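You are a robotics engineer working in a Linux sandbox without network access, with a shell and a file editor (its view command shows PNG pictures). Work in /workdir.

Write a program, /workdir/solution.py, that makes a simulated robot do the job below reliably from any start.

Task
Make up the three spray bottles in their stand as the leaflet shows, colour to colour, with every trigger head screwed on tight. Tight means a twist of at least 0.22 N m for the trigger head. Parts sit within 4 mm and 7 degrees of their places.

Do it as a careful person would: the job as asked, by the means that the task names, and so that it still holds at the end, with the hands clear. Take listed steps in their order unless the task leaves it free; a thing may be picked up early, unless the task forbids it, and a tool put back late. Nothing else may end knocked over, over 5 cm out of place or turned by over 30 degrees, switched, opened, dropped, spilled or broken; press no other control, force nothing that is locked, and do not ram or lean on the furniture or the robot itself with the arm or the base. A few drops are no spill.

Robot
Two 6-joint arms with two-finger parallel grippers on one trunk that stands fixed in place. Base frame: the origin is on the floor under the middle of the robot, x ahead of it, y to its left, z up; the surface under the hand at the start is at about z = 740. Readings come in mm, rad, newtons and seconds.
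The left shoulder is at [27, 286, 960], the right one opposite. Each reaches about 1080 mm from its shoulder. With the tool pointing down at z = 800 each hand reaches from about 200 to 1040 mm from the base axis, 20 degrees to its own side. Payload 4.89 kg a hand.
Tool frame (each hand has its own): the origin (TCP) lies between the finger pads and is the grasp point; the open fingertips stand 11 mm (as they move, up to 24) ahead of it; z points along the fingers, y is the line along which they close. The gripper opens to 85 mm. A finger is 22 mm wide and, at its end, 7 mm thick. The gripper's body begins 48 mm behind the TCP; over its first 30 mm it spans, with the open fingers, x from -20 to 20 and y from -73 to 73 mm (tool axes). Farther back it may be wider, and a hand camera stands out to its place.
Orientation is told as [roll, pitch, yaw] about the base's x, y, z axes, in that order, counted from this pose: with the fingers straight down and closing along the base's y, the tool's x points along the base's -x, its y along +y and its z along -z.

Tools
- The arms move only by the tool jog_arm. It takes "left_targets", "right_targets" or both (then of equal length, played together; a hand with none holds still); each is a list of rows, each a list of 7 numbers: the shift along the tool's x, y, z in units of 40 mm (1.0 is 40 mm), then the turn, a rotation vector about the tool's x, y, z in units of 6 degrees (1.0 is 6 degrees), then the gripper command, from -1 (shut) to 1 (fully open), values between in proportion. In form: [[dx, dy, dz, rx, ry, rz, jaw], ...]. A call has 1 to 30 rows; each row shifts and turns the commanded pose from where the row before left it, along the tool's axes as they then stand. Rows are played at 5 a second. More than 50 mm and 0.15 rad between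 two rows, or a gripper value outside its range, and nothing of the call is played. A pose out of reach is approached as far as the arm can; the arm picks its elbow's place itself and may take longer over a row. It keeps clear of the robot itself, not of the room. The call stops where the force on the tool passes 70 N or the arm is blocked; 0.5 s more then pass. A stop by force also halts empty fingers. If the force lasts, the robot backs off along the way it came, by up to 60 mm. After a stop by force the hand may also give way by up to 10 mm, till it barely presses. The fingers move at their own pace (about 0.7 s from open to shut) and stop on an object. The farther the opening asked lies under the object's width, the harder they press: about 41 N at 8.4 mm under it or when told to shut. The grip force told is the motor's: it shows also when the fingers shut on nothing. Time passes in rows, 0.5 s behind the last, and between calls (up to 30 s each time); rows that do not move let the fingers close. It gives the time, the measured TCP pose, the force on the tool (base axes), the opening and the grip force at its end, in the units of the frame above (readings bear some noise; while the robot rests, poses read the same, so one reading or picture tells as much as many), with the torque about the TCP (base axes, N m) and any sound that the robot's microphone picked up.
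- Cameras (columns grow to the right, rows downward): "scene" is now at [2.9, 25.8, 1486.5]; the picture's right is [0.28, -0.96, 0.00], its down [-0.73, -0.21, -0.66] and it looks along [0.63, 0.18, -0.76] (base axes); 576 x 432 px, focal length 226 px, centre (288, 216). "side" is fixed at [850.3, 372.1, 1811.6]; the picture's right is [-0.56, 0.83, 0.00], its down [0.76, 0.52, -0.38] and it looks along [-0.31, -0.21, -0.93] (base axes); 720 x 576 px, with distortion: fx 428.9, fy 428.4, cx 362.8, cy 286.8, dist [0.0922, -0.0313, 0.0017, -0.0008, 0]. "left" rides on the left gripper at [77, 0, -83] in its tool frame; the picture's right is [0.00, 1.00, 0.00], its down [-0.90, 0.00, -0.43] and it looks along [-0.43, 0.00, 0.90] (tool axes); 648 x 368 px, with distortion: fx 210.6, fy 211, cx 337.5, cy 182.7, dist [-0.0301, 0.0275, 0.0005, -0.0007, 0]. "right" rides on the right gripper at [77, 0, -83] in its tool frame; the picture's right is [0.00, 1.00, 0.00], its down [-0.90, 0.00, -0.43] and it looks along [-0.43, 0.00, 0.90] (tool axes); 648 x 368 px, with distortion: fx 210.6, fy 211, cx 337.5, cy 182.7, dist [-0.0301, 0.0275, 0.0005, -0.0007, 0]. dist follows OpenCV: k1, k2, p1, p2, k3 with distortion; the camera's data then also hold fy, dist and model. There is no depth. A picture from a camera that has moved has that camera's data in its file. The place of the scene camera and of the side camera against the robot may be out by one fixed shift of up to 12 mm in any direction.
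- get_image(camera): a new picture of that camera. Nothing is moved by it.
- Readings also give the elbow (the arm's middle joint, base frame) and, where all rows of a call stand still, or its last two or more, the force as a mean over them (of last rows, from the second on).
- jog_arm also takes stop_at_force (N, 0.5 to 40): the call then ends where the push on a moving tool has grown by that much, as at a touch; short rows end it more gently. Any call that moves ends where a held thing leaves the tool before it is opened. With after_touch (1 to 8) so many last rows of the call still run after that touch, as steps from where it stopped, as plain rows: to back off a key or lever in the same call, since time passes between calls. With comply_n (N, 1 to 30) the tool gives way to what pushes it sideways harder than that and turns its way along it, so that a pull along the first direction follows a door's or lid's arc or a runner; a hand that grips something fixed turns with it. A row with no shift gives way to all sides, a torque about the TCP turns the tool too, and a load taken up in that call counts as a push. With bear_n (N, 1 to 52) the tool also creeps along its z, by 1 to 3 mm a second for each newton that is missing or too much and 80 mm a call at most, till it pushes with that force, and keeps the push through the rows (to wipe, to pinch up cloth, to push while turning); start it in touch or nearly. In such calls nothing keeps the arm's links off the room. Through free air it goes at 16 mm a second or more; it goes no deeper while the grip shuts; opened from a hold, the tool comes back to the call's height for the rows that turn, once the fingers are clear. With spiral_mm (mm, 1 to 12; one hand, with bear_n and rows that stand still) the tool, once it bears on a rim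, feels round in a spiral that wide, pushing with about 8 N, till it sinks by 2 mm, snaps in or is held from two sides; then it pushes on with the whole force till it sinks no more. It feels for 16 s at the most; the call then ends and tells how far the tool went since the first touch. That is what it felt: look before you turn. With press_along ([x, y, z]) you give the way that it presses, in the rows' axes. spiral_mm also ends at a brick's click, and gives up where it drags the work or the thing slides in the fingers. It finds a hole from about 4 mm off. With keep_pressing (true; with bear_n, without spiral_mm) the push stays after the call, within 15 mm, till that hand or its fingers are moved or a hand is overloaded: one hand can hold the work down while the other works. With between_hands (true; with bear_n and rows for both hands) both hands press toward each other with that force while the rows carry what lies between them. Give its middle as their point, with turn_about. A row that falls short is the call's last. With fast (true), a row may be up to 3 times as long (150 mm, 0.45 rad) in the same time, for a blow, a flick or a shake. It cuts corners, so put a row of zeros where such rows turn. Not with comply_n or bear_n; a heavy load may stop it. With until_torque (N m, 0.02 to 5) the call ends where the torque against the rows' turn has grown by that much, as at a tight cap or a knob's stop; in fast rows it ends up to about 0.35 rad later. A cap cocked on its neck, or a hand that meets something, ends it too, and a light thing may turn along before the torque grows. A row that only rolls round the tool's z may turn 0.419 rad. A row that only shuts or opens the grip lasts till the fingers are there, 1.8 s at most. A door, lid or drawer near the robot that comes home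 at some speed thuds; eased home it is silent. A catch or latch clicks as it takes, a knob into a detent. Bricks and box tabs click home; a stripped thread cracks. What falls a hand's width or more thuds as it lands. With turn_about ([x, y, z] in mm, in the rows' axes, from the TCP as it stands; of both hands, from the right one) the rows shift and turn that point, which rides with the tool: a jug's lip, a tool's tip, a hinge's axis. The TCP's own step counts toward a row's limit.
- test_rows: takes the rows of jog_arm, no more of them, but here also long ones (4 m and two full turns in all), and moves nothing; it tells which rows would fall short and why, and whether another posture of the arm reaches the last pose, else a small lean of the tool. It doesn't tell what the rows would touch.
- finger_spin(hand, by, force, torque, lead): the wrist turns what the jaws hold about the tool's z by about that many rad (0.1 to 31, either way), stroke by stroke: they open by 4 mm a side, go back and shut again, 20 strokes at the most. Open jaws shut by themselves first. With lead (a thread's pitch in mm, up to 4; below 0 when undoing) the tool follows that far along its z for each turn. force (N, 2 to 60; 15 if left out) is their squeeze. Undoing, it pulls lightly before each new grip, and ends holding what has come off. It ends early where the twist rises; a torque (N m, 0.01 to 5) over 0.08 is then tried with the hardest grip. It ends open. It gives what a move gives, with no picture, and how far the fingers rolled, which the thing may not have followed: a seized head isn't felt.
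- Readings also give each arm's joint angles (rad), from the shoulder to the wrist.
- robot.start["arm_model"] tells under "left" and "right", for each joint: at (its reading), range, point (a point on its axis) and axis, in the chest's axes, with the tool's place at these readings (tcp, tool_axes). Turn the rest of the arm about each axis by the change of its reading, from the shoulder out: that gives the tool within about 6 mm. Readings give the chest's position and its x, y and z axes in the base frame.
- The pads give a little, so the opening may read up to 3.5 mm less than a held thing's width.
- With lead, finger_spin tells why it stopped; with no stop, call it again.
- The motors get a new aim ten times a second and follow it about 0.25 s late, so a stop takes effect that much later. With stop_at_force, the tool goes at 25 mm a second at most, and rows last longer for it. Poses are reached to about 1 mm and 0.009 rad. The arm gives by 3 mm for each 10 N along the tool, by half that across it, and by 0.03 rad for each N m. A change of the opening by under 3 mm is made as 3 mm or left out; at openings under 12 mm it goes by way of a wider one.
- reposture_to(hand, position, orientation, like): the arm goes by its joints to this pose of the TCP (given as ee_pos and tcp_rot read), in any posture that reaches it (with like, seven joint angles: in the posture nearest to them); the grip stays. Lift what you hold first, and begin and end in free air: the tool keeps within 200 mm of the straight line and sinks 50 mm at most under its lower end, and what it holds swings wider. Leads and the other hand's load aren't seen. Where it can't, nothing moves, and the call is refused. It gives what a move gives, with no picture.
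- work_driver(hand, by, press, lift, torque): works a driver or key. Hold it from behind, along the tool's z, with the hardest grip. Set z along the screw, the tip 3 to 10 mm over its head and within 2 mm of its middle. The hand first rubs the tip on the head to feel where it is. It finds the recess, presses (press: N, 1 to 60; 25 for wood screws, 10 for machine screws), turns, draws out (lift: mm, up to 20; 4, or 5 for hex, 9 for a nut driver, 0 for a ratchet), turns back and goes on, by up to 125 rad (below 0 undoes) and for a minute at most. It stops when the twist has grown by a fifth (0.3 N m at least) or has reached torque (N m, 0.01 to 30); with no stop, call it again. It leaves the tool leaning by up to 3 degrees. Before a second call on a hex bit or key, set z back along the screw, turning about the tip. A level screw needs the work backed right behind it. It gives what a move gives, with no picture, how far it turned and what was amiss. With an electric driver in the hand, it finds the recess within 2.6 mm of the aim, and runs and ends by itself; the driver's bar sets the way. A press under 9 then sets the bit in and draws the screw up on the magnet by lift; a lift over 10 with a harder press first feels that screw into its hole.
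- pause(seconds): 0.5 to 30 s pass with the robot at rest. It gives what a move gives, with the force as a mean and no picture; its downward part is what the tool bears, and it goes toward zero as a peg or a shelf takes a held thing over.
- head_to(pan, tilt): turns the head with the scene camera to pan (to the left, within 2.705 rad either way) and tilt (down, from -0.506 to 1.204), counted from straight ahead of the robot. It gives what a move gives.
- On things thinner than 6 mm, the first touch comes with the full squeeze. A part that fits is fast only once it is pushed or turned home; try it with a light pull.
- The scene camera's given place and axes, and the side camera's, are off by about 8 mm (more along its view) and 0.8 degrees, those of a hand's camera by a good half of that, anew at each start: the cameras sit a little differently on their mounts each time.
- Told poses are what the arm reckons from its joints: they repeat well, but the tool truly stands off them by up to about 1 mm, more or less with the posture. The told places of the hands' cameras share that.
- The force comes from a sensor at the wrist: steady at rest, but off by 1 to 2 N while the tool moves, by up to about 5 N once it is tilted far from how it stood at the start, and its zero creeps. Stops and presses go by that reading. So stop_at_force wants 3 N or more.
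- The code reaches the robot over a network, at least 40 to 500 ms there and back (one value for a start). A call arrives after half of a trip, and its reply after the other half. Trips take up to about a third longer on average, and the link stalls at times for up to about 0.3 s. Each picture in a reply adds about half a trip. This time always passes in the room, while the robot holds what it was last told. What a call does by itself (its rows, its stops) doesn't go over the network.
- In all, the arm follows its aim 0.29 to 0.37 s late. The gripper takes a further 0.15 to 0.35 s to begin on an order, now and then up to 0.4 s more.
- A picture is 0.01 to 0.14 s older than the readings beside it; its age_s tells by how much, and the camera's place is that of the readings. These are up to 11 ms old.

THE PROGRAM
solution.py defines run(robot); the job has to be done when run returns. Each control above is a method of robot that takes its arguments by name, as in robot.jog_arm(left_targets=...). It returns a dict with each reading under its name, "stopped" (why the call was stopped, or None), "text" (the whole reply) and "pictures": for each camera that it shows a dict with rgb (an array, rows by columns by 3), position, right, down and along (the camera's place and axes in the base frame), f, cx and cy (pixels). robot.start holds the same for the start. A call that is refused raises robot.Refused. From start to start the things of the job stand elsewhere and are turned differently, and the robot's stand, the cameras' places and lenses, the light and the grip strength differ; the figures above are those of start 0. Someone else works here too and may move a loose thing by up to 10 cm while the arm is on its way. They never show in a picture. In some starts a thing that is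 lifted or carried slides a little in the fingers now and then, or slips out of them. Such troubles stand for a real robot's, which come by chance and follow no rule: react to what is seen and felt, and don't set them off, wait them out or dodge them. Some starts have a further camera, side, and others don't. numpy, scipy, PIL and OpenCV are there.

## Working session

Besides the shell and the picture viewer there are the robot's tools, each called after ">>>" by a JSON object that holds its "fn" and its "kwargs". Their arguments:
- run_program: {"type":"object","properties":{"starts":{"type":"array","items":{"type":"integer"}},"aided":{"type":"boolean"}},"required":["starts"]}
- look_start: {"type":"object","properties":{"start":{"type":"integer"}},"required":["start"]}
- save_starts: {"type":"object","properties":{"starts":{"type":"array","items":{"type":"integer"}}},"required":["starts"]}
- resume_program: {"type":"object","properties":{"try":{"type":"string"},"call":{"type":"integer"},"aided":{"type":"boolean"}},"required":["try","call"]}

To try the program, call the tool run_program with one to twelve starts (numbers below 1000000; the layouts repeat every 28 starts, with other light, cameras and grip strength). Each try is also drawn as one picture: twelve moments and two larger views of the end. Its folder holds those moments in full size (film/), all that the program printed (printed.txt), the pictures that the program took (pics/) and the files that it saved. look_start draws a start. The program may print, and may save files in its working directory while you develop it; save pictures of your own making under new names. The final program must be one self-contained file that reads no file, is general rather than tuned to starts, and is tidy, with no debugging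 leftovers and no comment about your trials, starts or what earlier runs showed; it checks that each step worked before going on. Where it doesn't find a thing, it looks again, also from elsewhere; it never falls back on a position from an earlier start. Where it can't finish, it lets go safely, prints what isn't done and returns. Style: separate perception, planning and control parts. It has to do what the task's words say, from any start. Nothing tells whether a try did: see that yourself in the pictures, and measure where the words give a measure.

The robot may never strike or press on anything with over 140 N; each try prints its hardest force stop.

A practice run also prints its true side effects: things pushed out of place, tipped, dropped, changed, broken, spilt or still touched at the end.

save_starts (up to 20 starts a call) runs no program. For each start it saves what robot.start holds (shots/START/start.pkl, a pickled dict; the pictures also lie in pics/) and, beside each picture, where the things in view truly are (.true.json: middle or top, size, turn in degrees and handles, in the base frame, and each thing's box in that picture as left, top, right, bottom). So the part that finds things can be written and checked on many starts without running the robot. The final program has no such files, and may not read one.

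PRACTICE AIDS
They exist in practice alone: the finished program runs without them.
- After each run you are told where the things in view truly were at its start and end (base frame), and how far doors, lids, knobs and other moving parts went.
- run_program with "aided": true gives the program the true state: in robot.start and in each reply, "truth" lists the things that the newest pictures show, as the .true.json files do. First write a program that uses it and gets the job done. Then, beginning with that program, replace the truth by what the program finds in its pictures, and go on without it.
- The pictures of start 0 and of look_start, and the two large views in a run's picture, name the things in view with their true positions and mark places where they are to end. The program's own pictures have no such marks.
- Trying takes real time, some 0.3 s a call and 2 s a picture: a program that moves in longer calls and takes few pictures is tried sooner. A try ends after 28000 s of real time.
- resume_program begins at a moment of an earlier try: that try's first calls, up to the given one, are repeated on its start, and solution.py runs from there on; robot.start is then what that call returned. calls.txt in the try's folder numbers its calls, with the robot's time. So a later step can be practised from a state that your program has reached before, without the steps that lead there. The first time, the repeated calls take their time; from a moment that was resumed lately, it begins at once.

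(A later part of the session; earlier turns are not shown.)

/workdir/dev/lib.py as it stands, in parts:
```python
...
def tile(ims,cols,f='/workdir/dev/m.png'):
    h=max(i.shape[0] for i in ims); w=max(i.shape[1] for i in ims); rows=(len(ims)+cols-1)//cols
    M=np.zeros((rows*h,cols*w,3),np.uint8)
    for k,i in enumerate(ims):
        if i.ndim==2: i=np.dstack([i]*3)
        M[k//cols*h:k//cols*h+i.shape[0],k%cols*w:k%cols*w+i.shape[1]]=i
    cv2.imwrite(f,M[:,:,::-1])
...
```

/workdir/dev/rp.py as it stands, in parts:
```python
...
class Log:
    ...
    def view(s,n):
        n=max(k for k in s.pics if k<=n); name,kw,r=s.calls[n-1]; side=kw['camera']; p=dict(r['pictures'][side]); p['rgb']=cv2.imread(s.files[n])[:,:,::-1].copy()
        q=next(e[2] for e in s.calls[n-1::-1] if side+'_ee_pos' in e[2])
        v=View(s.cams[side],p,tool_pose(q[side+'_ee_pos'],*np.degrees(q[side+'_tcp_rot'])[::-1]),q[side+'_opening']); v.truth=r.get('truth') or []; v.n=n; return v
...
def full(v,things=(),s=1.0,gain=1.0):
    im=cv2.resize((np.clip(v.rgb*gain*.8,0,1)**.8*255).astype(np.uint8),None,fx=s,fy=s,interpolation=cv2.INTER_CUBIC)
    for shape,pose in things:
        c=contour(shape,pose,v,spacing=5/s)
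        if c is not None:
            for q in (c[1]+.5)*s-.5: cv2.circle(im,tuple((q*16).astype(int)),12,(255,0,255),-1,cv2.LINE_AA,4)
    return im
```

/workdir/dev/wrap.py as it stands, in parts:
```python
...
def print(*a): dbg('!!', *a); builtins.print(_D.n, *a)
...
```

```bash
cd /workdir/dev; cat p4_planning.py
```

```text
# ======================================================================================
# Planning
# ======================================================================================

class Kinematics:
    """Closed-form kinematics of one arm, elbow up and with the wrist as at the start."""

    def __init__(self, model, chest):
        joints = [0, 1, 3, 4, 5, 6]
        points = np.array(model["point"])[joints] + chest
        axes = np.array(model["axis"])[joints]
        normal = axes[1]
        self.base = points[0]
        self.limits = np.array(model["range"])[joints] + [0.06, -0.06]
        self.limits[2, 0] = 0.22
        self.limits[4] = 0.3, np.pi - 0.3
        self.upper, self.fore = (np.linalg.norm(np.cross(points[i + 1] - points[i], normal)) for i in (1, 2))
        self.wrist = np.linalg.norm(np.cross(points[4] - points[5], axes[5]))
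        self.hand = abs((points[4] - chest - model["tcp"]) @ axes[5])
        self.offset = (points[4] - self.base) @ normal

    def solve(self, poses):
        """Joint angles for tool poses, and how far (rad) they stay inside their limits."""
        along, across = poses[..., :3, 2], poses[..., :3, 1]
        centre = poses[..., :3, 3] - self.hand * along - self.base
        reach = np.sqrt(np.maximum(centre[..., 0] ** 2 + centre[..., 1] ** 2 - self.offset ** 2, 1.0))
        pan = np.arctan2(centre[..., 1], centre[..., 0]) - np.arctan2(self.offset, reach)
        out, normal = self.plane(pan)
        link = unit(np.cross(along, normal))
        link_out, link_up = (link * out).sum(-1), link[..., 2]
        far, high = reach - self.wrist * link_out, centre[..., 2] - self.wrist * link_up
        cosine = (far ** 2 + high ** 2 - self.upper ** 2 - self.fore ** 2) / (2 * self.upper * self.fore)
        elbow = np.arccos(np.clip(cosine, -1, 1))
        lift = np.arctan2(far, high) - np.arctan2(self.fore * np.sin(elbow), self.upper + self.fore * cosine)
        bend = lift + elbow - np.arctan2(-link_up, link_out)
        swing = np.arccos(np.clip((normal * along).sum(-1), -1, 1))
        level = np.cross(link, along)
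        roll = np.arctan2((across * link).sum(-1), (across * level).sum(-1))
        joints = np.stack([pan, lift, elbow, bend, swing, roll], -1)
        slack = np.minimum(joints - self.limits[:, 0], self.limits[:, 1] - joints).min(-1)
        return joints, np.where(reach > 1.0, slack, -1.0)

    @staticmethod
    def plane(pan):
        zero = np.zeros_like(pan)
        return np.stack([np.cos(pan), np.sin(pan), zero], -1), np.stack([-np.sin(pan), np.cos(pan), zero], -1)

    def forward(self, joints):
        """Tool poses for joint angles, and the elbow and wrist points on the way there."""
        pan, lift, elbow, bend, swing, roll = np.moveaxis(joints, -1, 0)
        out, normal = self.plane(pan)

        def ray(angle):
            return np.sin(angle)[..., None] * out + np.cos(angle)[..., None] * UP

        knee = self.base + self.upper * ray(lift)
        first = knee + self.fore * ray(lift + elbow)
        second = first + self.offset * normal
        link = ray(lift + elbow - bend + np.pi / 2)
        third = second + self.wrist * link
        along = np.cos(swing)[..., None] * normal + np.sin(swing)[..., None] * np.cross(normal, link)
        across = np.cos(roll)[..., None] * np.cross(link, along) + np.sin(roll)[..., None] * link
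        poses = np.zeros(pan.shape + (4, 4))
        poses[..., :3, :] = np.stack([np.cross(across, along), across, along, third + self.hand * along], -1)
        poses[..., 3, 3] = 1
        return poses, np.stack([knee, first, second, third], -2)

    def chain(self, pose):
        """The corners of the arm, from the shoulder to the tool, when the tool has this pose."""
        elbow, first, second, third = self.forward(self.solve(pose)[0])[1]
        aside = second - first
        return [self.base, self.base + aside, elbow + aside, elbow, first, second, third, pose[:3, 3]]


@functools.cache
def hand_spheres(opening):
    """Spheres that cover the hand, in the tool's frame: x, y, z, radius, and the room that each should have."""
    half, tip = opening / 2, fingertip(opening)
    finger = [(x, half + 3.5, tip - back, 3.7, 7) for x in (-7.5, 0, 7.5) for back in (3.6, 12, 24)]
    finger += [(x, half + 8.5, tip - back, 5.5, 7) for x in (-2.5, 2.5) for back in (9, 19, 30)]
    finger += [(-9, half + 10, tip - 45, 11, 10), (9, half + 10, tip - 45, 11, 10), (0, half + 22, tip - 48, 13, 10),
               (0, half / 2 + 40, tip / 2 - 66, 16, 12), (0, 54, -86, 19, 15), (0, 12, -90, 30, 15)]
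    body = [(0, 0, z, 44, 20) for z in (-120, -155, -190, -225)]
    body += [(84, 0, -97, 30, 20), (50, 0, -110, 22, 20)] + [(-42, y, z, 16, 12) for y in (-8, 8) for z in (-92, -110)]
    return np.vstack([finger, np.array(finger) * (1, -1, 1, 1, 1), body])


def segment_distances(points, start, end):
    run = end - start
    share = np.clip(((points - start) * run).sum(-1, keepdims=True) / (run ** 2).sum(-1, keepdims=True), 0, 1)
    return np.linalg.norm(points - start - share * run, axis=-1)


class Grip:
    """A way to pinch a part across the z axis of a frame in it, with the tool's poses in the part's frame that do it.

    The tool leans from that axis toward each azimuth, with the pads' lowest corner at the frame's origin.
    For each pose, a spin turns a round part about its axis such that the tool leans toward +x.
    """

    def __init__(self, frame, width, opening, squeeze, azimuths, leans, cost=0.0, deepest=-9, seating=True):
        self.width, self.opening, self.squeeze, self.seating = width, opening, squeeze, seating
        poses = []
        for azimuth, lean in itertools.product(azimuths, leans):
            side = -1 if lean < 0 else 1
            corner = max(np.interp(abs(lean), (0, 15, 30, 45, 60, 90), (11, 5, 3, 0, -3, -9)), deepest)
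            poses.append(frame @ turn(z=azimuth) @ shift(side * corner)
                         @ turn(y=180 + lean) @ shift(side * 11, 0, -fingertip(width)))
        self.poses = np.array(poses)
        aside = np.where(np.cross(self.poses[:, :3, 1], UP)[:, None] @ self.poses[:, :3, 2:3] > 1e-6, -1, 1)[:, 0] * self.poses[:, :3, 1]
        self.spins = np.array([turn(z=np.arctan2(x, y) / DEG) for x, y, _ in aside])
        self.leans = np.round([180 - tilt_of(pose) for pose in poses])
        self.costs = cost + np.abs(np.tile(leans, len(azimuths))) / 40


ALL_ROUND = range(0, 360, 15)
STEEP = (0, 15, -15, 30, -30)
FLAT = (45, -45, 60, -60, 75, -75)
SIDEWAYS = (62, -62, 73, -73, 85, -85, 103, -103)
GRIPS = {
    "bottle": [Grip(shift(z=143), 26.5, 48, 12, ALL_ROUND, STEEP + FLAT),
               Grip(shift(z=143), 26.5, 36, 12, ALL_ROUND, STEEP + FLAT, cost=2),
               *[Grip(frame, width, width + 19, width - 6, azimuths, FLAT[2:], cost=6)
                 for frame in (shift(z=75), shift(z=35) @ turn(x=180)) for width, azimuths in ((43, (0, 180)), (65, (90, 270)))]],
    "collar": [Grip(shift(z=-2.8), 43, 58, 33, ALL_ROUND, STEEP + (60,)),
               Grip(shift(z=-2.8), 43, 51, 33, ALL_ROUND, STEEP + (60,), cost=2),
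               Grip(shift(z=2.8) @ turn(x=180), 43, 55, 33, ALL_ROUND, STEEP + FLAT[:4] + (52, -52, 66, -66, 71, -71), cost=1)],
    "tube": [Grip(shift(z=163.8), 10, 20, 4, ALL_ROUND, STEEP),
             Grip(shift(z=163), 10, 20, 4, ALL_ROUND, FLAT[:4], cost=3, deepest=1),
             Grip(shift(z=163), 10, 20, 4, ALL_ROUND, (75, -75, 88, -88), cost=1.5, deepest=-5),
             *[Grip(shift(z=z), 6, 18, 2, ALL_ROUND, (75, -75, 88, -88), cost, -4.5, seating=False) for z, cost in ((118, 4), (80, 5))]],
    "head": [Grip(shift(z=34.5), 28, 50, 14, (90, 270), STEEP),
             Grip(shift(z=34.5), 28, 39, 14, (90, 270), STEEP, cost=2),
             Grip(shift(z=2.5), 34, 45, 24, (0, 180), SIDEWAYS),
             Grip(shift(z=2.5), 34, 41, 24, (0, 180), SIDEWAYS, cost=2),
             Grip(shift(z=2.5), 34, 42, 24, (-15, 15, 165, 195), SIDEWAYS, cost=2),
             *[Grip(shift(-side * 8, 7, 33.3) @ turn(y=side * 90), 67, 80, 57, (90, 270), STEEP, cost=4, seating=False)
               for side in (1, -1)],
             Grip(shift(0, -10, 44), 28, 44, 14, (90, 270), SIDEWAYS, cost=6),
             Grip(shift(z=15) @ turn(x=180), 35, 48, 24, ALL_ROUND, STEEP + FLAT, cost=4, seating=False)]}
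SEATING_LEAN = {"bottle": 30, "collar": 105, "tube": 90, "head": 105}
LIFTS = {"bottle": 35, "collar": 30, "tube": 55, "head": 40}
HOVERS = {"bottle": 47, "collar": 44, "tube": 172, "head": 40}
STAND_OFF = 80
TIPPING = turn(y=-63)
TURNED_OVER = {"collar": TIPPING, "head": turn(y=94)}
PARKING = {"left": tool_pose((380, 760, 1150)), "right": tool_pose((380, -700, 1150))}
TRIPLET = np.array([shift(), shift(0, 35, 0), shift(30, 17, 14)])


@dataclasses.dataclass
class Move:
    """How an arm takes a part and where it puts it: on its seat, or on the table if the seat is None."""
    arm: object
    part: Part
    grip: Grip
    grasp: np.ndarray
    lift: np.ndarray
    target: np.ndarray
    seat: Part
    cost: float
    origin: np.ndarray = None

    @property
    def spheres(self):
        """Spheres that cover the hand and the part in it."""
        points = apply(inverse(self.grasp), self.part.shape.skin(12))
        return np.vstack([hand_spheres(self.grip.width), np.c_[points, np.zeros(len(points)), np.full(len(points), 12)]])

    def masked(self, views):
        """Views from the holding hand, leaving out what the part covers."""
        return [view.without(self.part.shape, view.tool @ inverse(self.grasp)) for view in views]

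    @property
    def hover(self):
        return (HOVERS if self.seat else LIFTS)[self.part.kind]


class Space:
    """The free space over the table. Whatever isn't a part is taken to be solid down to the table.

    While one arm moves, the other one is taken to be parked, unless it holds something.
    """

    def __init__(self, scene):
        self.scene, self.clutter, self.columns = scene, None, None

    def obstacles(self, without):
        scene = self.scene
        if scene.clutter is not self.clutter:
            self.clutter = scene.clutter
            tops = self.clutter[np.argsort(-self.clutter[:, 2]), :3]
            tops = tops[np.unique(np.round(tops[:, :2] / 3), axis=0, return_index=True)[1]]
            columns = np.vstack([tops[tops[:, 2] - depth > TABLE] - depth * UP for depth in range(0, 300, 7)])
            self.columns = cKDTree(columns[scene.apart(columns, 5)], balanced_tree=False)
        skins = [apply(part.pose, part.shape.skin(4)) for part in scene.parts if part is not without and part.pose is not None]
        return [self.columns, cKDTree(np.vstack(skins), balanced_tree=False)]

    @staticmethod
    def distances(obstacles, points, farthest):
        return np.minimum.reduce([tree.query(points, distance_upper_bound=farthest)[0] for tree in obstacles])

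    def room(self, obstacles, arm, joints, spheres):
        """For each posture and each sphere of hand, load and wrist: its room (mm), and what it should have."""
        poses, links = arm.kinematics.forward(joints)
        elbow, first, second, third = np.moveaxis(links, 1, 0)
        wrist = np.stack([third, second, first, (first + second) / 2, 0.8 * first + 0.2 * elbow, 0.6 * first + 0.4 * elbow], 1)
        centres = np.concatenate([np.einsum("nij,kj->nki", poses[:, :3, :3], spheres[:, :3]) + poses[:, None, :3, 3], wrist], 1)
        radii, wanted = np.r_[spheres[:, 3], 65, 65, 65, 55, 55, 55], np.r_[spheres[:, 4], [25] * 6]
        room = np.empty(centres.shape[:2])
        for small, farthest in (radii < 20, 52), (radii >= 20, 100):
            room[:, small] = self.distances(obstacles, centres[:, small], farthest) - radii[small]
        over_table = centres[..., 2] - TABLE - radii
        room = np.minimum(room, np.where(radii > 15, over_table, 5 * (over_table - 1)))
        base, aside = arm.kinematics.base, second - first
        other = arm.other.kinematics.chain(arm.other.pose if arm.other.gripping else PARKING[arm.other.side])
        hand = np.flatnonzero((spheres[:, 3] > 15) & (spheres[:, 2] > -160))
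        bulky = np.flatnonzero(radii[:len(spheres) + 2] > 15)
        capsules = [(elbow, first, 44, hand), (base + aside, elbow + aside, 58, bulky), (base, base + aside, 66, bulky),
                    (base, base * (1, 1, 0), 85, bulky), (UP, 1500 * UP, 110, bulky)]
        capsules += [(start, end, 80, np.flatnonzero(radii > 12)) for start, end in zip(other, other[1:])]
        for start, end, radius, which in capsules:
            reach = segment_distances(centres[:, which], start[..., None, :], end[..., None, :])
            room[:, which] = np.minimum(room[:, which], reach - radius - np.minimum(radii[which], 50))
        return np.minimum(room, 30), wanted


class Planner:
    """Chooses grasps, places, viewpoints and routes that keep clear of what the scene holds."""

    def __init__(self, scene, arms):
        self.scene, self.arms, self.space = scene, arms, Space(scene)
        self.shunned = []

    def shun(self, pose):
        """Makes poses like one that didn't work out dearer."""
        self.shunned.append(pose)

    @staticmethod
    def above_table(poses, spheres):
        """A quick test of whether the hand stays out of the table in these poses."""
        return (poses[..., 2, :3] @ spheres[:, :3].T - spheres[:, 3]).min(-1) + poses[..., 2, 3] > TABLE - 2

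    def price(self, obstacles, arm, stations, spheres):
        """What it costs to pass each list of tool poses: nothing with room to spare, infinity if it can't be done."""
        joints, slack = arm.kinematics.solve(stations)
        slack = np.where(np.ptp(joints[..., 5], axis=1) < 2, slack.min(1), -1)
        costs = np.full(len(stations), np.inf)
        able = np.flatnonzero((slack > 0) & self.above_table(stations, spheres).all(1))
        room = np.full((len(able), 1), np.inf)
        for station in range(stations.shape[1]):
            if len(able):
                here, wanted = self.space.room(obstacles, arm, joints[able, station], spheres)
                able, room = able[here.min(1) > -2], np.minimum(room, here)[here.min(1) > -2]
        if len(able):
            crowding = (np.maximum(1 - room / wanted, 0) ** 2).sum(1) + 8 * np.maximum(1 - room.min(1) / 2, 0) ** 2
            costs[able] = crowding + 3 * np.maximum(1 - slack[able] / 0.3, 0) ** 2
        for pose in self.shunned:
            near = np.linalg.norm(stations[..., :3, 3] - pose[:3, 3], axis=-1) < 25
            costs += 6 * (near & ((stations[..., :3, :3] * pose[:3, :3]).sum((-1, -2)) > 2.85)).any(1)
        return costs

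    def price_handling(self, obstacles, arm, grip, tools, rises):
        """The cost of the open hand's way to each of these tool poses, and of the shut hand's way up."""
        ways = np.array([shift(z=-back) for back in (0, 10, 25, 50, STAND_OFF)])
        costs = self.price(obstacles, arm, tools[:, None] @ ways, hand_spheres(grip.opening))
        able = np.isfinite(costs)
        steps = np.vstack([np.linspace(a, b, 3) for a, b in zip([np.zeros(3), *rises], rises)])
        raised = np.array([shift(*step) for step in steps]) @ tools[able, None]
        costs[able] += self.price(obstacles, arm, raised, hand_spheres(grip.width)) / 2
        return costs

    def way_out(self, obstacles, part, pose):
        """The shifts that bring a part clear: straight up, or first along its axis from under something."""
        rise, along = LIFTS[part.kind] * UP, pose[:3, 2] * (1, 1, 0)
        ways = [[rise]] + [[6 * UP, 6 * UP + far * along, rise + far * along] for far in (-50, 50, -100, 100)]
        skin = apply(pose, part.shape.skin(6))
        skin = skin[skin[:, 2] > pose[2, 3] + 45] if part.kind == "tube" and tilt_of(pose) < 20 else skin

        def crowding(way):
            steps = np.vstack([np.linspace(a, b, 5)[1:] for a, b in zip([np.zeros(3), *way], way)])
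            return (self.space.distances(obstacles, skin + steps[:, None], 4) < 3).sum() + 25 * len(way)

        return np.array(min(ways, key=crowding))

    def moves(self, part, pose, targets, seat):
        """Ways to bring a part from this pose to each of the targets, the cheapest first."""
        obstacles = self.space.obstacles(part)
        lift, hover = self.way_out(obstacles, part, pose), (HOVERS if seat else LIFTS)[part.kind]
        steepest = 0 if part.seat else SEATING_LEAN[part.kind] if seat else 180
        best = {}
        for arm, grip in itertools.product(self.arms, GRIPS[part.kind]):
            usable = np.flatnonzero(grip.leans <= steepest)
            if not len(usable) or (seat and not grip.seating):
                continue
            picks = grip.costs[usable] + self.price_handling(obstacles, arm, grip, pose @ grip.poses[usable], lift)
            order = np.argsort(picks)
            pairs = [(index, target) for index in order[np.isfinite(picks[order])] for target in range(len(targets))]
            if not pairs or picks.min() > 3 + min((move.cost for move in best.values()), default=np.inf):
                continue
            index, target = np.array(pairs).T
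            goals = targets[target] @ grip.spins[usable[index]] if part.round else targets[target]
            tools = goals @ grip.poses[usable[index]]
            joints, slack = arm.kinematics.solve(tools)
            travel = np.abs(joints - arm.kinematics.solve(pose @ grip.poses[usable[index]])[0]).sum(1) / 8
            realigning = 0.04 * target * (part.kind == "head" and seat is not None)
            possible = (slack > 0) & (tools[:, 2, 2] < 0.3) & self.above_table(tools, hand_spheres(grip.opening))
            hopeful = np.where(possible, picks[index] + travel + realigning, np.inf)
            tried = np.argsort(hopeful)[:min(np.isfinite(hopeful).sum(), 600)]
            if len(tried):
                costs = hopeful[tried] + self.price_handling(obstacles, arm, grip, tools[tried], [hover * UP])
                for cost, k in zip(costs, tried):
                    place = tuple(apply(goals[k], part.shape.middle).round(-1))
                    if cost < (best[place].cost if place in best else np.inf):
                        best[place] = Move(arm, part, grip, grip.poses[usable[index[k]]], lift, goals[k], seat, cost)
        return sorted(best.values(), key=lambda move: move.cost)

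    def places(self, part, pose, tilt):
        """Poses on bare spots of the table in which a part has room, with this tilt."""
        rests = np.array(resting(part.shape, tilt, range(0, 360, 20), height=12 * (tilt is TIPPING)))
        obstacles = self.space.obstacles(part)
        spots = self.scene.spots[self.scene.spots[:, 2] > (42 if part.kind == "bottle" else 32)]
        room = self.space.distances(obstacles, np.c_[spots[:, :2], np.full(len(spots), TABLE + 40)], 130)
        merit = np.minimum(room, 130) + np.minimum(spots[:, 2], 60) - np.linalg.norm(spots[:, :2] - pose[:2, 3], axis=1) / 6
        chosen = []
        for spot in spots[np.argsort(-merit), :2]:
            if len(chosen) < 14 and all(np.linalg.norm(spot - other) > 60 for other in chosen):
                chosen.append(spot)
        poses = np.array([shift(*spot) @ rest for spot in chosen for rest in rests]).reshape(-1, 4, 4)
        skin = part.shape.skin(12)
        return poses[[self.space.distances(obstacles, apply(place, skin), 15).min() > 14 for place in poses]]

    def next_move(self, part, pose, seat, targets, stops=2):
        """The first move on a part's way to its seat.

        If need be, it is first pulled into the open, and stood up. Of things that lie upside down, a head is laid on
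        its side, and a collar is set on its rim, so far over that it drops the right way up.
        """
        upright = tilt_of(pose) < 30
        options = self.moves(part, pose, targets, seat)[:1] if upright or part.kind != "bottle" else []
        righted = TURNED_OVER.get(part.kind, turn()) if tilt_of(pose) > 120 else turn()
        as_it_lies = {"tube": turn(y=-86.4), "collar": turn(y=-tilt_of(pose))}.get(part.kind, shift(*-pose[:3, 3]) @ pose)
        for left, tilt in enumerate([righted, as_it_lies][:min(stops, 1 if upright else 2)]):
            stable = part.kind != "tube" or tilt_of(tilt) > 75
            if stable and not part.seat and not any(option.cost < 12 for option in options):
                for move in self.moves(part, pose, self.places(part, pose, tilt), None)[:6]:
                    onward = self.next_move(part, move.target, seat, targets, left)
                    if onward:
                        options.append(dataclasses.replace(move, cost=move.cost + onward.cost + 2))
                        break
        return min(options, key=lambda move: move.cost, default=None)

    def viewpoint(self, point, distance, arms, spheres, subject, toward):
        """An arm and three tool poses from which its camera has a free sight of a point, from near one of some directions."""
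        toward = unit(np.reshape(toward, (-1, 3)))
        pitches = (-30, -15, 0, 15, 30) if toward[0, 2] > 0.6 else (-60, -45, -30, -15, 45, 60)
        sight = np.array([-0.30, 0, 0.954])
        poses = np.array([tool_pose(point, yaw, pitch, roll) @ shift(*-((77, 0, -83) + sight * distance * scale))
                          for yaw in range(0, 360, 30) for pitch in pitches for roll in (-25, 0, 25)
                          for scale in (1, 1.4)])
        lines = np.einsum("nij,j->ni", poses[:, :3, :3], -sight)
        rays = point + lines[:, None] * np.arange(40, distance, 12)[:, None]
        hidden = np.maximum(1 - self.space.distances(self.space.obstacles(subject), rays, 25).min(1) / 25, 0)
        costs = 10 * hidden ** 2 + 8 * (1 - (lines @ toward.T).max(1)) + np.tile((0, 3), len(poses) // 2)
        obstacles, options = self.space.obstacles(None), []
        for arm in arms:
            travel = np.abs(arm.kinematics.solve(poses)[0] - arm.kinematics.solve(arm.pose)[0]).sum(1) / 6
            total = costs + travel + self.price(obstacles, arm, poses[:, None] @ TRIPLET, spheres + (0, 0, 0, 0, 20))
            options.append((total.min(), arm, poses[total.argmin()] @ TRIPLET))
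        cost, arm, triplet = min(options, key=lambda option: option[0])
        return (arm, triplet) if np.isfinite(cost) else None

    @staticmethod
    def twist_room(arm, sense):
        """How many degrees the upright hand can still turn; a sense of -1 is clockwise from above."""
        roll = arm.kinematics.solve(arm.pose)[0][5]
        direction = np.sign(wrap(arm.kinematics.solve(arm.pose @ turn(z=-sense))[0][5] - roll, 2 * np.pi))
        return (arm.kinematics.limits[5, 1] - direction * roll) / DEG

    def peek(self, move, hover):
        """A tool pose near the hovering one from which the camera sees past the held part."""
        poses = np.array([shift(z=rise) @ hover @ shift(x, y) for x, y in ((-30, 50), (-30, -50), (0, 40), (0, -40), (0, 0))
                          for rise in (25, 0)])
        costs = self.price(self.space.obstacles(move.part), move.arm, poses[:, None], move.spheres)
        return poses[np.argmin(costs + np.arange(len(poses)) // 4)]

    def routes(self, arm, start, goal, spheres, carried=None):
        """Lists of tool poses that lead to a goal; the later ones leave or arrive along the tool's z."""
        obstacles = self.space.obstacles(carried)
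        for leave, arrive in (0, 0), (0, 90), (90, 0), (90, 90), (160, 160):
            ends = np.array([start, start @ shift(z=-leave), goal @ shift(z=-arrive), goal])
            if not leave + arrive or arm.kinematics.solve(ends[1:3])[1].min() > 0:
                poses = self.arch(obstacles, arm, ends, spheres)
                if poses is not None:
                    yield self.in_rows(poses)

    def arch(self, obstacles, arm, ends, spheres):
        """Tool poses through four given ones, with the joints turning evenly: up from the second, down to the third."""
        kinematics, best = arm.kinematics, (np.inf, None)
        fixed = kinematics.solve(ends)[0]
        for height in ends[1:3, 2, 3].min() + np.array([0, 40, 80, 120, 170, 220, 280, 340, 400]):
            keys = [*fixed[:2], *(self.raised(kinematics, end, height) for end in ends[1:3]), *fixed[2:]]
            joints = np.vstack([np.linspace(a, b, int((np.abs(b - a) / (1, 1, 1, 2, 2, 4)).max() / 0.012) + 2)
                                for a, b in zip(keys, keys[1:])])
            poses = kinematics.forward(joints)[0]
            room = self.space.room(obstacles, arm, joints, spheres)[0]
            way = np.r_[0, np.cumsum(np.linalg.norm(np.diff(poses[:, :3, 3], axis=0), axis=1))][:, None]
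            wanted = np.minimum(np.minimum(room[0] + 0.2 * way, room[-1] + 0.2 * (way[-1] - way)), 29)
            lack = np.linalg.norm(np.maximum(wanted - room, 0).max(0) * np.where(room.min(0) < 10, 3, 1))
            if lack < 0.9 * best[0] and (room > np.minimum(wanted, 4) - 2.5).all():
                best = lack, poses
            if best[0] < 6:
                break
        return best[1]

    @staticmethod
    def raised(kinematics, pose, height):
        """The joint angles that hold the tool at this height over a pose, drawn in if that is out of reach."""
        inward, rise = unit((kinematics.base - pose[:3, 3]) * (1, 1, 0)), max(height - pose[2, 3], 0)
        poses = np.array([shift(*(share * rise * UP + pull * inward)) @ pose
                          for share in (1, 0.5) for pull in range(0, 2 * int(rise) + 1, 20)] + [pose])
        joints, slack = kinematics.solve(poses)
        alike = np.abs(joints - joints[-1]).max(1) < 2
        return joints[np.argmax(np.r_[(slack > 0)[:-1], True] & alike)]

    @staticmethod
    def in_rows(poses):
        """Fewer poses along the same path, about one row's length apart."""
        steps = [max(np.divide(gap(a, b), (40, 7))) for a, b in zip(poses, poses[1:])]
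        lengths = np.r_[0, np.cumsum(steps)]
        stations = np.interp(np.linspace(0, lengths[-1], int(lengths[-1]) + 2)[1:], lengths, np.arange(len(poses)))
        return [blend(poses[int(k)], poses[min(int(k) + 1, len(poses) - 1)], k % 1) for k in stations]
```

```bash
cd /workdir; awk '$1>=354 && $1<=390' runs/032_start51/dbg.txt | cut -c1-220; sed -n '372,384p' runs/032_start51/calls.txt | cut -c1-200; cd dev; cat rp.py ck.py lib.py
```

```text
354 569 PICK collar left g0 L0 cost 0.2 -> red bottle 
358 579  still True 0.82 0.79 0.77 [483.7 425.3 752.2] y-3 t0 err [-0.3  0.3 -0.8] (y-22 t0)
361 586  still True 0.82 0.79 0.78 [483.6 425.2 752.5] y-4 t0 err [-0.4  0.2 -0.5] (y-22 t0)
364 591  still True 0.80 0.78 0.78 [483.5 425.1 752.7] y-4 t0 err [-0.5  0.1 -0.3] (y-22 t0)
372 601  held 0.63 0.86 (11 fits) d [-0.4 -0.   3.6] [-0.1 -0.5 -0. ] [646.6 313.9 944.8] y-17 t0 err [-0.4 -0.1 -1.2] (y-33 t1)
372 601  seat red bottle True 0.58 [646.8 311.6 838.3] y89 t0 err [-0.2 -0.4 -0.7] (y-92 t0)
374 606   jog l 21 {'stop_at_force': 5.0} [647.2, 310.8, 938.0] yaw 133.4 F [-0.9, -0.7, 2.3] Tz -0.01 o 40.8 stopped in row 16 (left hand): the force on the tool changed 
380 610  held 0.71 0.75 (11 fits) d [ 0.  0. -0.] [-0.   0.1  0. ] [647.2 311.1 948.4] y-16 t0 err [-0.8  0.1 -1.6] (y-32 t0)
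380 610  seat red bottle False 0.06 [646.8 311.6 838.3] y89 t0 err [ -1.2 -11.4 -32.7] (y-93 t8)
387 615 close stand False 0.41 0.42 (20 fits) [642.7 198.  762.4] y-92 t0 err [-0.3 -0.  -0.6] (y-92 t0)
372 600.7 s get_image
373 602.0 s jog_arm
374 605.8 s jog_arm
375 606.9 s jog_arm
376 607.1 s test_rows
377 608.3 s jog_arm
378 608.5 s get_image
379 609.9 s jog_arm
380 610.0 s get_image
381 610.6 s test_rows
382 612.8 s jog_arm
383 613.0 s get_image
384 614.1 s jog_arm
from lib import *
class Log:
    def __init__(s,run):
        s.dir=glob.glob(f'/workdir/runs/{run}*')[0]; s.log=pickle.load(open(s.dir+'/log.pkl','rb')); s.start=s.log[0][2]
        s.calls=[e for e in s.log[1:] if not isinstance(e[2],str)]
        files=sorted((f for f in glob.glob(s.dir+'/pics/*.png') if not os.path.basename(f).startswith('000_')),key=lambda f:int(os.path.basename(f).split('_')[0]))
        s.pics=[n+1 for n,e in enumerate(s.calls) if e[0]=='get_image']; s.files={}; d=s.dir; s.notes=[e[1] for e in s.log if e[2]=='note'] if 0 else [e[1] for e in s.log if isinstance(e[2],str) and e[2]=='note']
        def mapped(d):
            fs=sorted((f for f in glob.glob(d+'/pics/*.png') if not os.path.basename(f).startswith('000_')),key=lambda f:int(os.path.basename(f).split('_')[0]))
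            ns=[int(l.split()[0]) for l in open(d+'/calls.txt') if 'get_image' in l]; m=dict(zip(ns[::-1],fs[::-1]))
            return {**mapped('/workdir/runs/'+open(d+'/base.txt').read()),**m} if os.path.exists(d+'/base.txt') else m
        s.files=mapped(s.dir)
        s.cams={k:Camera(s.start['pictures'][k]) for k in ('left','right')}; f=s.dir+'/cal.pkl'
        if os.path.exists(f):
            for k,x in pickle.load(open(f,'rb')).items(): s.cams[k].correction,s.cams[k].gain,s.cams[k].mount=x
        else:
            for k,c in s.cams.items():
                N=[n for n in s.pics if s.calls[n-1][1]['camera']==k][:3*len(SURVEY[k])]; c.calibrate([s.view(n) for i,n in enumerate(N) if i%3<2])
            pickle.dump({k:(c.correction,c.gain,c.mount) for k,c in s.cams.items()},open(f,'wb'))
    def view(s,n):
        n=max(k for k in s.pics if k<=n); name,kw,r=s.calls[n-1]; side=kw['camera']; p=dict(r['pictures'][side]); p['rgb']=cv2.imread(s.files[n])[:,:,::-1].copy()
        q=next(e[2] for e in s.calls[n-1::-1] if side+'_ee_pos' in e[2])
        v=View(s.cams[side],p,tool_pose(q[side+'_ee_pos'],*np.degrees(q[side+'_tcp_rot'])[::-1]),q[side+'_opening']); v.truth=r.get('truth') or []; v.n=n; return v
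    def views(s,a,b): return [s.view(n) for n in s.pics if a<=n<=b]
KEY = {'stand': 'bottle stand', 'collar': 'warning collar', 'tube': 'dip tube', 'head': 'trigger head', 'red': 'washroom refill bottle', 'blue': 'glass refill bottle', 'green': 'counter refill bottle'}
def true_pose(v,key,shape,near=None):
    T=[t for t in v.truth if t['name']==KEY[key]]; t=min(T,key=lambda t:np.linalg.norm(np.subtract(t['centre'],v.tool[:3,3] if near is None else near)))
    return shift(*t['centre'])@turn(z=t['yaw'])@shift(*-shape.middle)
def full(v,things=(),s=1.0,gain=1.0):
    im=cv2.resize((np.clip(v.rgb*gain*.8,0,1)**.8*255).astype(np.uint8),None,fx=s,fy=s,interpolation=cv2.INTER_CUBIC)
    for shape,pose in things:
        c=contour(shape,pose,v,spacing=5/s)
        if c is not None:
            for q in (c[1]+.5)*s-.5: cv2.circle(im,tuple((q*16).astype(int)),12,(255,0,255),-1,cv2.LINE_AA,4)
    return im
from rp import *
class FakeRobot:
    def __init__(s,start): s.start=start; s.Refused=RuntimeError
def job_at(run,n):
    L=Log(run); j=Job(FakeRobot(L.start)); sc=j.scene
    parts,c,sc.spots,cams,j.planner.shunned,j.pockets,*_,w=pickle.load(open(f'{L.dir}/ck_{n}.pkl','rb')); sc.clutter=c.astype(float)
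    for p,q in zip(sc.parts,parts): vars(p).update(q); p.seat=None if p.seat is None else sc.parts[p.seat]
    now=next(e[2] for e in L.calls[n-1::-1] if 'left_ee_pos' in e[2])
    for k,a in j.arms.items(): a.camera.correction,a.camera.gain,a.camera.mount,a.asked=cams[k]; a.note(now)
    j.working=j.arms.get(w); return j,L
def md(m):
    if m is None: return 'NONE'
    return '%s g%d L%d c%.1f%s%s'%(m.arm.side[0],GRIPS[m.part.kind].index(m.grip),180-tilt_of(m.grasp),m.cost,' ->%s'%m.target[:2,3].round().astype(int) if not m.seat else '',' SLIDE' if len(m.lift)>1 else '')
def why(j,arm,start,goal,spheres,carried=None):
    P=j.planner; obstacles,K=P.space.obstacles(carried),arm.kinematics; lowest=min(start[2,3],goal[2,3])
    print('start',start[:3,3],K.solve(start),'goal',goal[:3,3],K.solve(goal))
    for height in lowest+np.array([0,80,170,280,400]):
        keys=[K.solve(start)[0],P.raised(K,start,height),P.raised(K,goal,height),K.solve(goal)[0]]
        seg=[np.linspace(a,b,int((np.abs(b-a)/(1,1,1,2,2,4)).max()/0.012)+2) for a,b in zip(keys,keys[1:])]; joints=np.vstack(seg)
        poses=K.forward(joints)[0]; room=P.space.room(obstacles,arm,joints,spheres)[0]
        way=np.r_[0,np.cumsum(np.linalg.norm(np.diff(poses[:,:3,3],axis=0),axis=1))][:,None]
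        wanted=np.minimum(np.minimum(room[0]+0.2*way,room[-1]+0.2*(way[-1]-way)),29); m=room-np.minimum(wanted,4)+2.5; i,k=np.unravel_index(m.argmin(),m.shape)
        print(' h %.0f'%height,[len(s) for s in seg],'worst %.1f at %d'%(m.min(),i),poses[i,:3,3],'sphere',spheres[k] if k<len(spheres) else 'wrist%d'%(k-len(spheres)),'room %.1f'%room[i,k])
import pickle,glob,os,sys,time,json
_d=os.path.dirname(os.path.abspath(__file__))
for _f in sorted(glob.glob(_d+'/p[0-9]_*.py')): exec(compile(open(_f).read(),_f,'exec'))
np.set_printoptions(suppress=True,linewidth=200,precision=2)
def tool_of(p):
    T=np.eye(4)
    if 'tool' in p: T[:3,3],T[:3,:3]=p['tool']; return T
    C=np.eye(4); C[:3,:3]=Rotation.from_matrix(np.column_stack([p['right'],p['down'],p['along']])).as_matrix(); C[:3,3]=p['position']
    a=unit(np.array([-0.4304,0,0.9026])); M=np.eye(4); M[:3,:3]=np.column_stack([[0,1,0],np.cross(a,[0,1,0]),a]); M[:3,3]=76.87,0,-82.87
    return C@inverse(M)
def load(run,keep=lambda p:True,cal=lambda p:p['tag'] in('cal','cal0','cal1'),redo=False):
    S=pickle.load(open(f'/workdir/runs/{run}/shots.pkl','rb')); cams={}; V=[]
    for p in S:
        c=cams.setdefault(p['cam'],None) or Camera(p); cams[p['cam']]=c
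        v=View(c,p,tool_of(p),p.get('opening',85)); v.tag=p['tag']; v.p=p; V.append(v)
    f=f'/workdir/runs/{run}/cal.pkl'
    if os.path.exists(f) and not redo:
        for k,(a,b) in pickle.load(open(f,'rb')).items(): cams[k].correction,cams[k].gain=a,b; cams[k].mount=np.mean([inverse(v.tool)@v.told for v in V if v.camera is cams[k]],axis=0)
    else:
        for k,c in cams.items(): c.calibrate([v for v in V if v.camera is c and cal(v.p)])
        pickle.dump({k:(c.correction,c.gain) for k,c in cams.items()},open(f,'wb'))
    for v in V: v.settle()
    return [v for v in V if keep(v.p)]
def truth(V):
    T=[]
    for v in V:
        for t in v.p.get('truth') or []:
            if 'centre' in t and not any(t['name']==u['name'] and np.linalg.norm(np.subtract(t['centre'],u['centre']))<8 for u in T): T.append(t)
    return T
def tile(ims,cols,f='/workdir/dev/m.png'):
    h=max(i.shape[0] for i in ims); w=max(i.shape[1] for i in ims); rows=(len(ims)+cols-1)//cols
    M=np.zeros((rows*h,cols*w,3),np.uint8)
    for k,i in enumerate(ims):
        if i.ndim==2: i=np.dstack([i]*3)
        M[k//cols*h:k//cols*h+i.shape[0],k%cols*w:k%cols*w+i.shape[1]]=i
    cv2.imwrite(f,M[:,:,::-1])
RUNS=sorted(os.path.basename(r) for r in glob.glob('/workdir/runs/012_*'))
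def crop(v,things,centre,half,s=4,gain=1.0):
    px=v.project(np.array(centre,float))[0]; o=np.round(px-half).astype(int)
    M=np.array([[s,0,-s*(o[0]-.5)-.5],[0,s,-s*(o[1]-.5)-.5]],float)
    im=cv2.warpAffine((np.clip(v.rgb*gain*.8,0,1)**.8*255).astype(np.uint8),M,(int(2*half*s),)*2,flags=cv2.INTER_CUBIC)
    for shape,pose in things:
        c=contour(shape,pose,v,spacing=8/s)
        if c is None: continue
        for q in c[1]@M[:,:2].T+M[:,2]: cv2.circle(im,tuple((q*16).astype(int)),12,(255,0,255),-1,cv2.LINE_AA,4)
    return im
def show(shape,pose,V,n=5,size=300,gain=1.0,fill=1.15):
    c=apply(pose,shape.middle); out=[]
    for v in nearest_views(V,c,n) if n else V:
        half=max(10,int(shape.radius*fill*210/v.project(c)[1])); out.append(crop(v,[(shape,pose)],c,half,size/2/half,gain))
    return out
def pz(shape,pose): return '%s yaw %.1f tilt %.1f'%(apply(pose,shape.middle).round(1),yaw_of(pose),tilt_of(pose))
```

```bash
cd /workdir/dev; cat > q1.py <<'E'
from rp import *
L=Log('032_start51')
for n in range(372,381):
    name,kw,r=L.calls[n-1]
    if name=='jog_arm':
        print(n,len(kw['left_targets']),np.sum(kw['left_targets'],0)[:3]*40,r['left_ee_pos'],r['left_ft_force'],r['left_opening'],r['stopped'],r.get('heard'))
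    elif name=='get_image':
        print(n,[(t['name'][:8],t['centre'],t['tilt']) for t in r['truth'] if t['name'] in('washroom refill bottle','warning collar')])
tile([full(L.view(n)) for n in (370,372,378,380)],2)
E
python q1.py
```

```text
372 [('washroom', [647.0, 312.0, 839.0], 0), ('warning ', [647.0, 314.0, 946.0], 1), ('warning ', [637.0, 83.0, 899.0], 0), ('warning ', [642.0, 199.0, 899.0], 0)]
373 1 [1.74 1.53 2.44] [647.7, 312.1, 965.6] [-0.9, -0.6, 1.1] 40.8 None None
374 21 [-0.06  1.32 47.22] [647.2, 310.8, 938.0] [-0.9, -0.7, 2.3] 40.8 stopped in row 16 (left hand): the force on the tool changed by as much as was asked; the commanded pose now lies on the row's line, as far along as the tool got None
375 1 [  0.19  -0.14 -27.37] [646.4, 310.7, 965.7] [-0.8, -0.7, 0.0] 40.8 None None
377 2 [-29.55  49.21 -30.73] [590.4, 298.7, 995.5] [-0.1, -0.8, 0.6] 40.8 None None
378 [('washroom', [590.0, 306.0, 895.0], 5), ('warning ', [590.0, 298.0, 974.0], 1), ('warning ', [637.0, 83.0, 899.0], 0), ('warning ', [642.0, 199.0, 899.0], 0)]
379 2 [ 29.8  -50.07  24.51] [647.2, 311.1, 971.1] [-0.3, -0.6, 0.9] 40.8 None None
380 [('washroom', [648.0, 323.0, 871.0], 8), ('warning ', [648.0, 311.0, 950.0], 0), ('warning ', [637.0, 83.0, 899.0], 0), ('warning ', [642.0, 199.0, 899.0], 0)]
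```

View /workdir/dev/m.png

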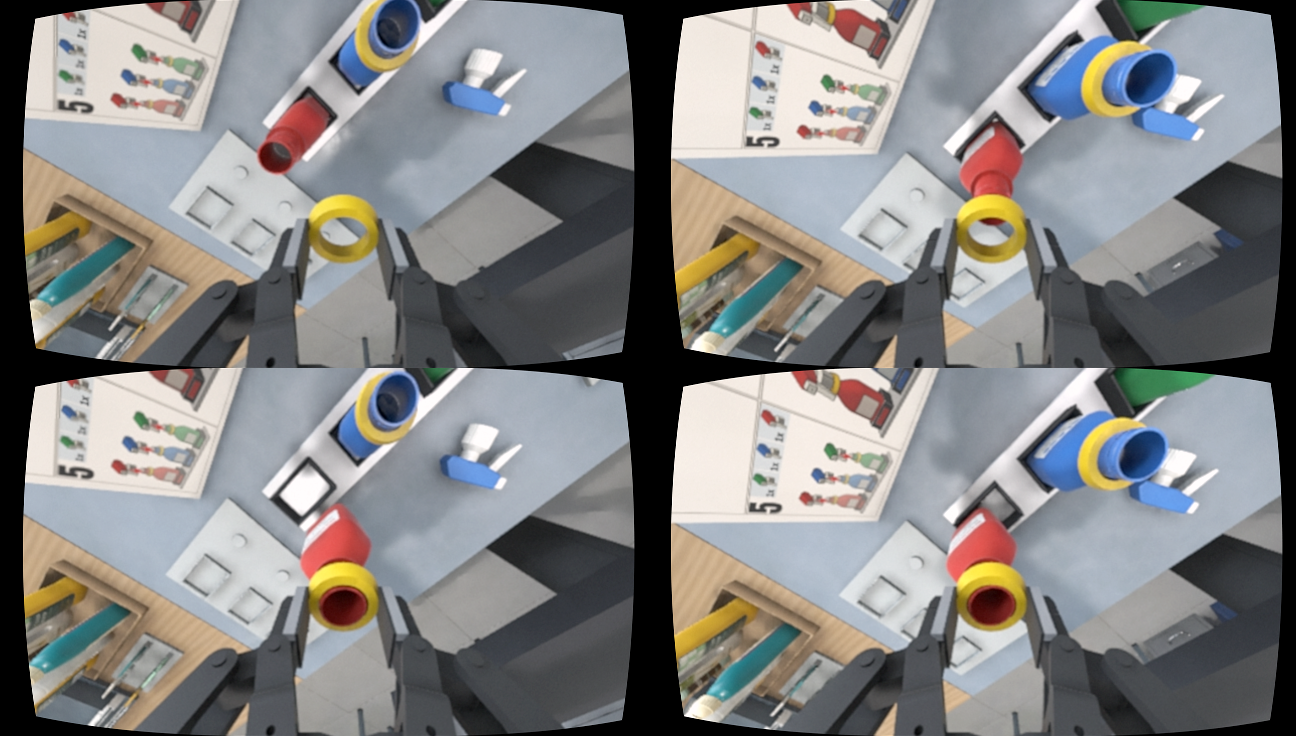

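```bash
cd /workdir/dev; sed -n 60,130p p2_shapes.py; for r in ../runs/0{29,30,32}_*; do echo -n "$(basename $r): "; awk '/PICK/{k=$4; g=$6" "$7} / held /{h=$0; sub(/.* d \[/,"",h); sub(/\].*/,"",h)} / put o/{if(k=="collar") printf "%s[%s] %s | ", g, h, $5}' $r/dbg.txt | cut -c1-190; echo; done | grep -v '^$'
```

```text
    def skin(self, step):
        """Points on the surface, about a step apart."""
        found = []
        for points in self.pieces:
            for a, b, c in points[ConvexHull(points).simplices]:
                count = int(max(np.linalg.norm([a - b, b - c, c - a], axis=1)) / step * 2) + 1
                u, v = np.triu_indices(count + 1)
                found.append(a + np.outer(u, b - a) / count + np.outer(count - v, c - a) / count)
        found = thinned(np.vstack(found), step)
        return found[self.distances(found).min(1) > -0.5]


def thinned(points, step):
    """One of the points from each cube of this size."""
    return points[np.unique(np.round(points[:, :3] / step), axis=0, return_index=True)[1]]


def bottle_shape(colour):
    body = [outline(28.6, 16.5, 12.5, 0), outline(32.4, 20.9, 12.8, 3.2), outline(32.4, 20.9, 12.8, 93.6),
            outline(28.8, 17.8, 12.2, 108), outline(24.2, 17, 15.3, 118), lathe((16, 128))]
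    return Shape((colour, np.vstack(body)), (colour, lathe((16, 128), (13.4, 138))),
                 (colour, lathe((17.4, 138.3), (17.4, 141.3))), (colour, lathe((13.4, 141.3), (13.4, 172))))


def head_shape(colour):
    core = slab(12.3, (-48.7, 66.7), (18.4, 66.7), (32.8, 48.9), (27.9, 40.1), (-16.9, 40.1), (-48.7, 47.4))
    faces = slab(13.8, (-47.2, 65.2), (17.7, 65.2), (31, 48.8), (27, 41.6), (-16.7, 41.6), (-47.2, 48.6))
    trigger = slab(6, (-42, 46), (-32, 43.5), (-38.7, 25.8), (-55.3, 6.6), (-57.5, 8), (-49.7, 27))
    return Shape((colour, np.vstack([core, faces])), ("white", lathe((17.5, 0), (17.5, 22), (11, 29))),
                 ("white", lathe((11, 29), (11, 40))), ("white", block((-7, 7), (-63.6, -48.7), (49.4, 64.7))),
                 ("white", trigger))


def collar_shape():
    rims = lathe((22, -5.8), (20.5, 5.8), (16, -5.8), (14.5, 5.8))[::2].reshape(4, 16, 3)
    return Shape(*[("yellow", np.vstack(rims[:, [i - 1, i]])) for i in range(16)])


def stand_shape():
    long, short = (slab(length, (inner, 13), (inner + 4.4, 13), (inner + 4.4, 45.4), (inner, 42.5))
                   for length, inner in ((38.2, 23.3), (27.5, 34.0)))
    walls = [apply(shift(x) @ turn(z=yaw), wall) for x in POCKETS
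             for wall, yaw in ((long, 0), (short, 90), (long, 180), (short, 270))]
    return Shape(("", block((-165, 165), (-45, 45), (0, 13))), *[("black", wall) for wall in walls])


POCKETS = (-115.0, 0.0, 115.0)
SEAT_HEIGHTS = {"bottle": 13.0, "collar": 146.0, "tube": 13.3, "head": 159.7}
THREAD_PITCH = 3.0
STAND = stand_shape()
COLLAR = collar_shape()
BOTTLES = {colour: bottle_shape(colour) for colour in COLOURS}
HEADS = {colour: head_shape(colour) for colour in COLOURS}
TUBE = Shape(("white", lathe((2.8, 0), (2.8, 143))), ("white", lathe((2.8, 143), (9.5, 151), (9.5, 159.5))),
             ("white", lathe((13, 159.5), (13, 161.3))), ("white", lathe((4.8, 161.3), (4.8, 174))))
TUBE_TOP = Shape(*[("white", piece) for piece in TUBE.pieces[2:]])
COLLAR_ON_NECK = Shape(*zip(COLLAR.colours, COLLAR.pieces), ("hidden", lathe((13.4, -5), (13.4, 26))))


@functools.cache
def gripper_shape(opening):
    """The fingers, their links and the palm, in the tool's frame."""
    half, tip = opening / 2, fingertip(opening)
    pad = block((-11, 11), (half, half + 7), (tip - 37, tip))
    back = slab(7.5, (half + 7, tip - 2), (half + 13, tip - 6), (half + 14, tip - 45), (half + 2, tip - 45))
    knuckle = slab(13, (half + 1, tip - 38), (half + 15, tip - 36), (half + 31, tip - 46), (half + 31, tip - 54),
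                   (half + 1, tip - 50))
    inner = slab(19.5, (half + 1, tip - 42), (half + 10, tip - 38), (half + 14, tip - 48), (19, -88), (7, -82))
    outer = slab(13, (half + 31, tip - 46), (half + 20, tip - 46), (30, -92), (72, -84))
    sides = [piece * (1, side, 1) for piece in (pad, back, knuckle, inner, outer) for side in (1, -1)]
    return Shape(*[("black", piece) for piece in sides + [block((-26, 26), (-30, 30), (-95, -72))]])
029_start31: g0 L0[-0.2  0.1  0.1] 43.3 | g0 L0[0.2 0.  0. ] 43.7 | g0 L0[-2.6  0.4  1.6] 42.0 | 
029_start33: g0 L30[0.3 0.1 0.4] 41.5 | g0 L60[-1.6 -0.1 -1.7] 42.0 | g0 L60[0.3 0.2 0.5] 42.0 | 
029_start34: g0 L0[-0.2  0.1  2.6] 41.6 | g0 L0[ 1.4 -0.3  7.4] 40.4 | g0 L0[ 0.5 -0.3  2.9] 42.8 | 
029_start35: g0 L0[0.4 0.1 0.5] 43.2 | g0 L0[-0.3  0.3  3.9] 42.4 | g0 L15[0.1 0.1 0.2] 42.1 | 
029_start39: g0 L0[-0.1 -0.2 -0.1] 42.2 | g0 L15[-0.7 -0.4 -0.5] 42.6 | g0 L0[0.3 0.4 0.4] 42.6 | 
029_start40: g0 L0[ 1.3 -0.5  1.5] 42.5 | g0 L30[ 1.5 -0.9  4.5] 40.0 | g0 L0[1.3 0.  1.6] 43.2 | 
029_start55: g0 L0[0.5 0.1 0.6] 42.5 | g0 L0[0.2 0.1 0.4] 42.8 | g0 L60[-0.  -0.2  0.2] 41.6 | 
030_start33: g0 L30[ 0.  -0.2  0.2] 42.0 | g0 L60[-0.   0.2 -0.8] 42.5 | g0 L60[-0.4  0.2 -0.3] 42.0 | 
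030_start34: g0 L0[-1.3  0.3  4.8] 40.8 | g0 L0[-1.4 -0.3  3.6] 42.8 | g0 L0[ 1.1 -0.1  3.5] 42.8 | 
030_start38: g0 L0[ 0.5 -0.   0.5] 41.6 | g0 L0[0.3 0.  0.3] 42.3 | g0 L15[0.1 0.  0.1] 41.6 | 
030_start41: g0 L0[-0.1  0.2 -0.1] 42.8 | g0 L0[-0.3  0.2  2.5] 42.0 | g0 L15[-1.6 -0.3  3.8] 40.5 | 
030_start42: g0 L0[ 0.2 -0.1  0.4] 42.9 | g0 L0[ 0.7 -0.1  2.8] 42.1 | g0 L15[ 0.4 -0.2  6.1] 40.0 | 
030_start43: g0 L0[0.  0.3 0.2] 41.6 | g0 L0[-0.3  0.4  3.1] 41.6 | g0 L15[ 0.1  0.3 -0.1] 42.5 | 
030_start44: g0 L0[0.4 0.3 3.9] 42.3 | g0 L0[-0.3  0.4  3.8] 42.3 | g0 L0[-0.4  0.2 -0.3] 43.0 | 
030_start45: g0 L0[ 0.4 -0.3  2.5] 41.2 | g0 L0[ 0.4 -0.2  0.4] 42.8 | g0 L0[0.1 0.2 0.2] 42.5 | 
032_start33: g0 L30[-1.1  0.1  3.3] 40.1 | g0 L60[-0.5 -0.  -0.5] 42.5 | g0 L60[-0.3 -0.  -0.3] 42.0 | 
032_start38: g0 L0[-0.7 -0.1  2.4] 40.9 | g0 L0[ 0.8 -0.   0.5] 42.0 | g0 L15[0.7 0.1 0.6] 41.3 | 
032_start46: g0 L15[ 0.   0.4 -0. ] 42.2 | g0 L60[-1.1 -0.6 -1.4] 41.9 | g2 L114[ 0.  -0.3  0.1] 43.5 | g0 L0[-0.6  0.4  3.8] 41.3 | 
032_start47: g0 L0[-0.7  0.8  4.7] 42.0 | g0 L0[-0.1  0.  -0.1] 42.3 | g0 L0[ 0.  0. -0.] 41.2 | 
032_start48: g0 L0[-0.2  0.2  5.8] 40.0 | g0 L0[-0.1  0.1  0.1] 42.8 | g0 L0[-0.1  0.5  0.2] 42.0 | 
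032_start49: g0 L30[-0.6 -0.1  2.5] 41.9 | g0 L15[-1.4  0.1  3.1] 41.6 | g2 L135[-0.2 -0.   3. ] 43.6 | g0 L15[-0.6  0.2  2.7] 41.6 | 
032_start51: g0 L0[0.4 0.2 0.2] 42.4 | g0 L0[-0.2  0.1 -0.2] 42.9 | g0 L0[ 0.4 -0.   3.7] 38.7 | g0 L0[ 0.  -0.1  3.8] 40.0 | g0 L0[-0.  0. -0.] 42.9 | g0 L0[ 0.1 -0.1  2.1] 41.3 | g0 L0[-0.   0.   0.1] 
032_start52: g0 L0[0.2 0.2 2.3] 41.2 | g0 L30[2.  0.8 3.1] 42.0 | g0 L0[-0.   0.2  0.1] 41.5 | 
```

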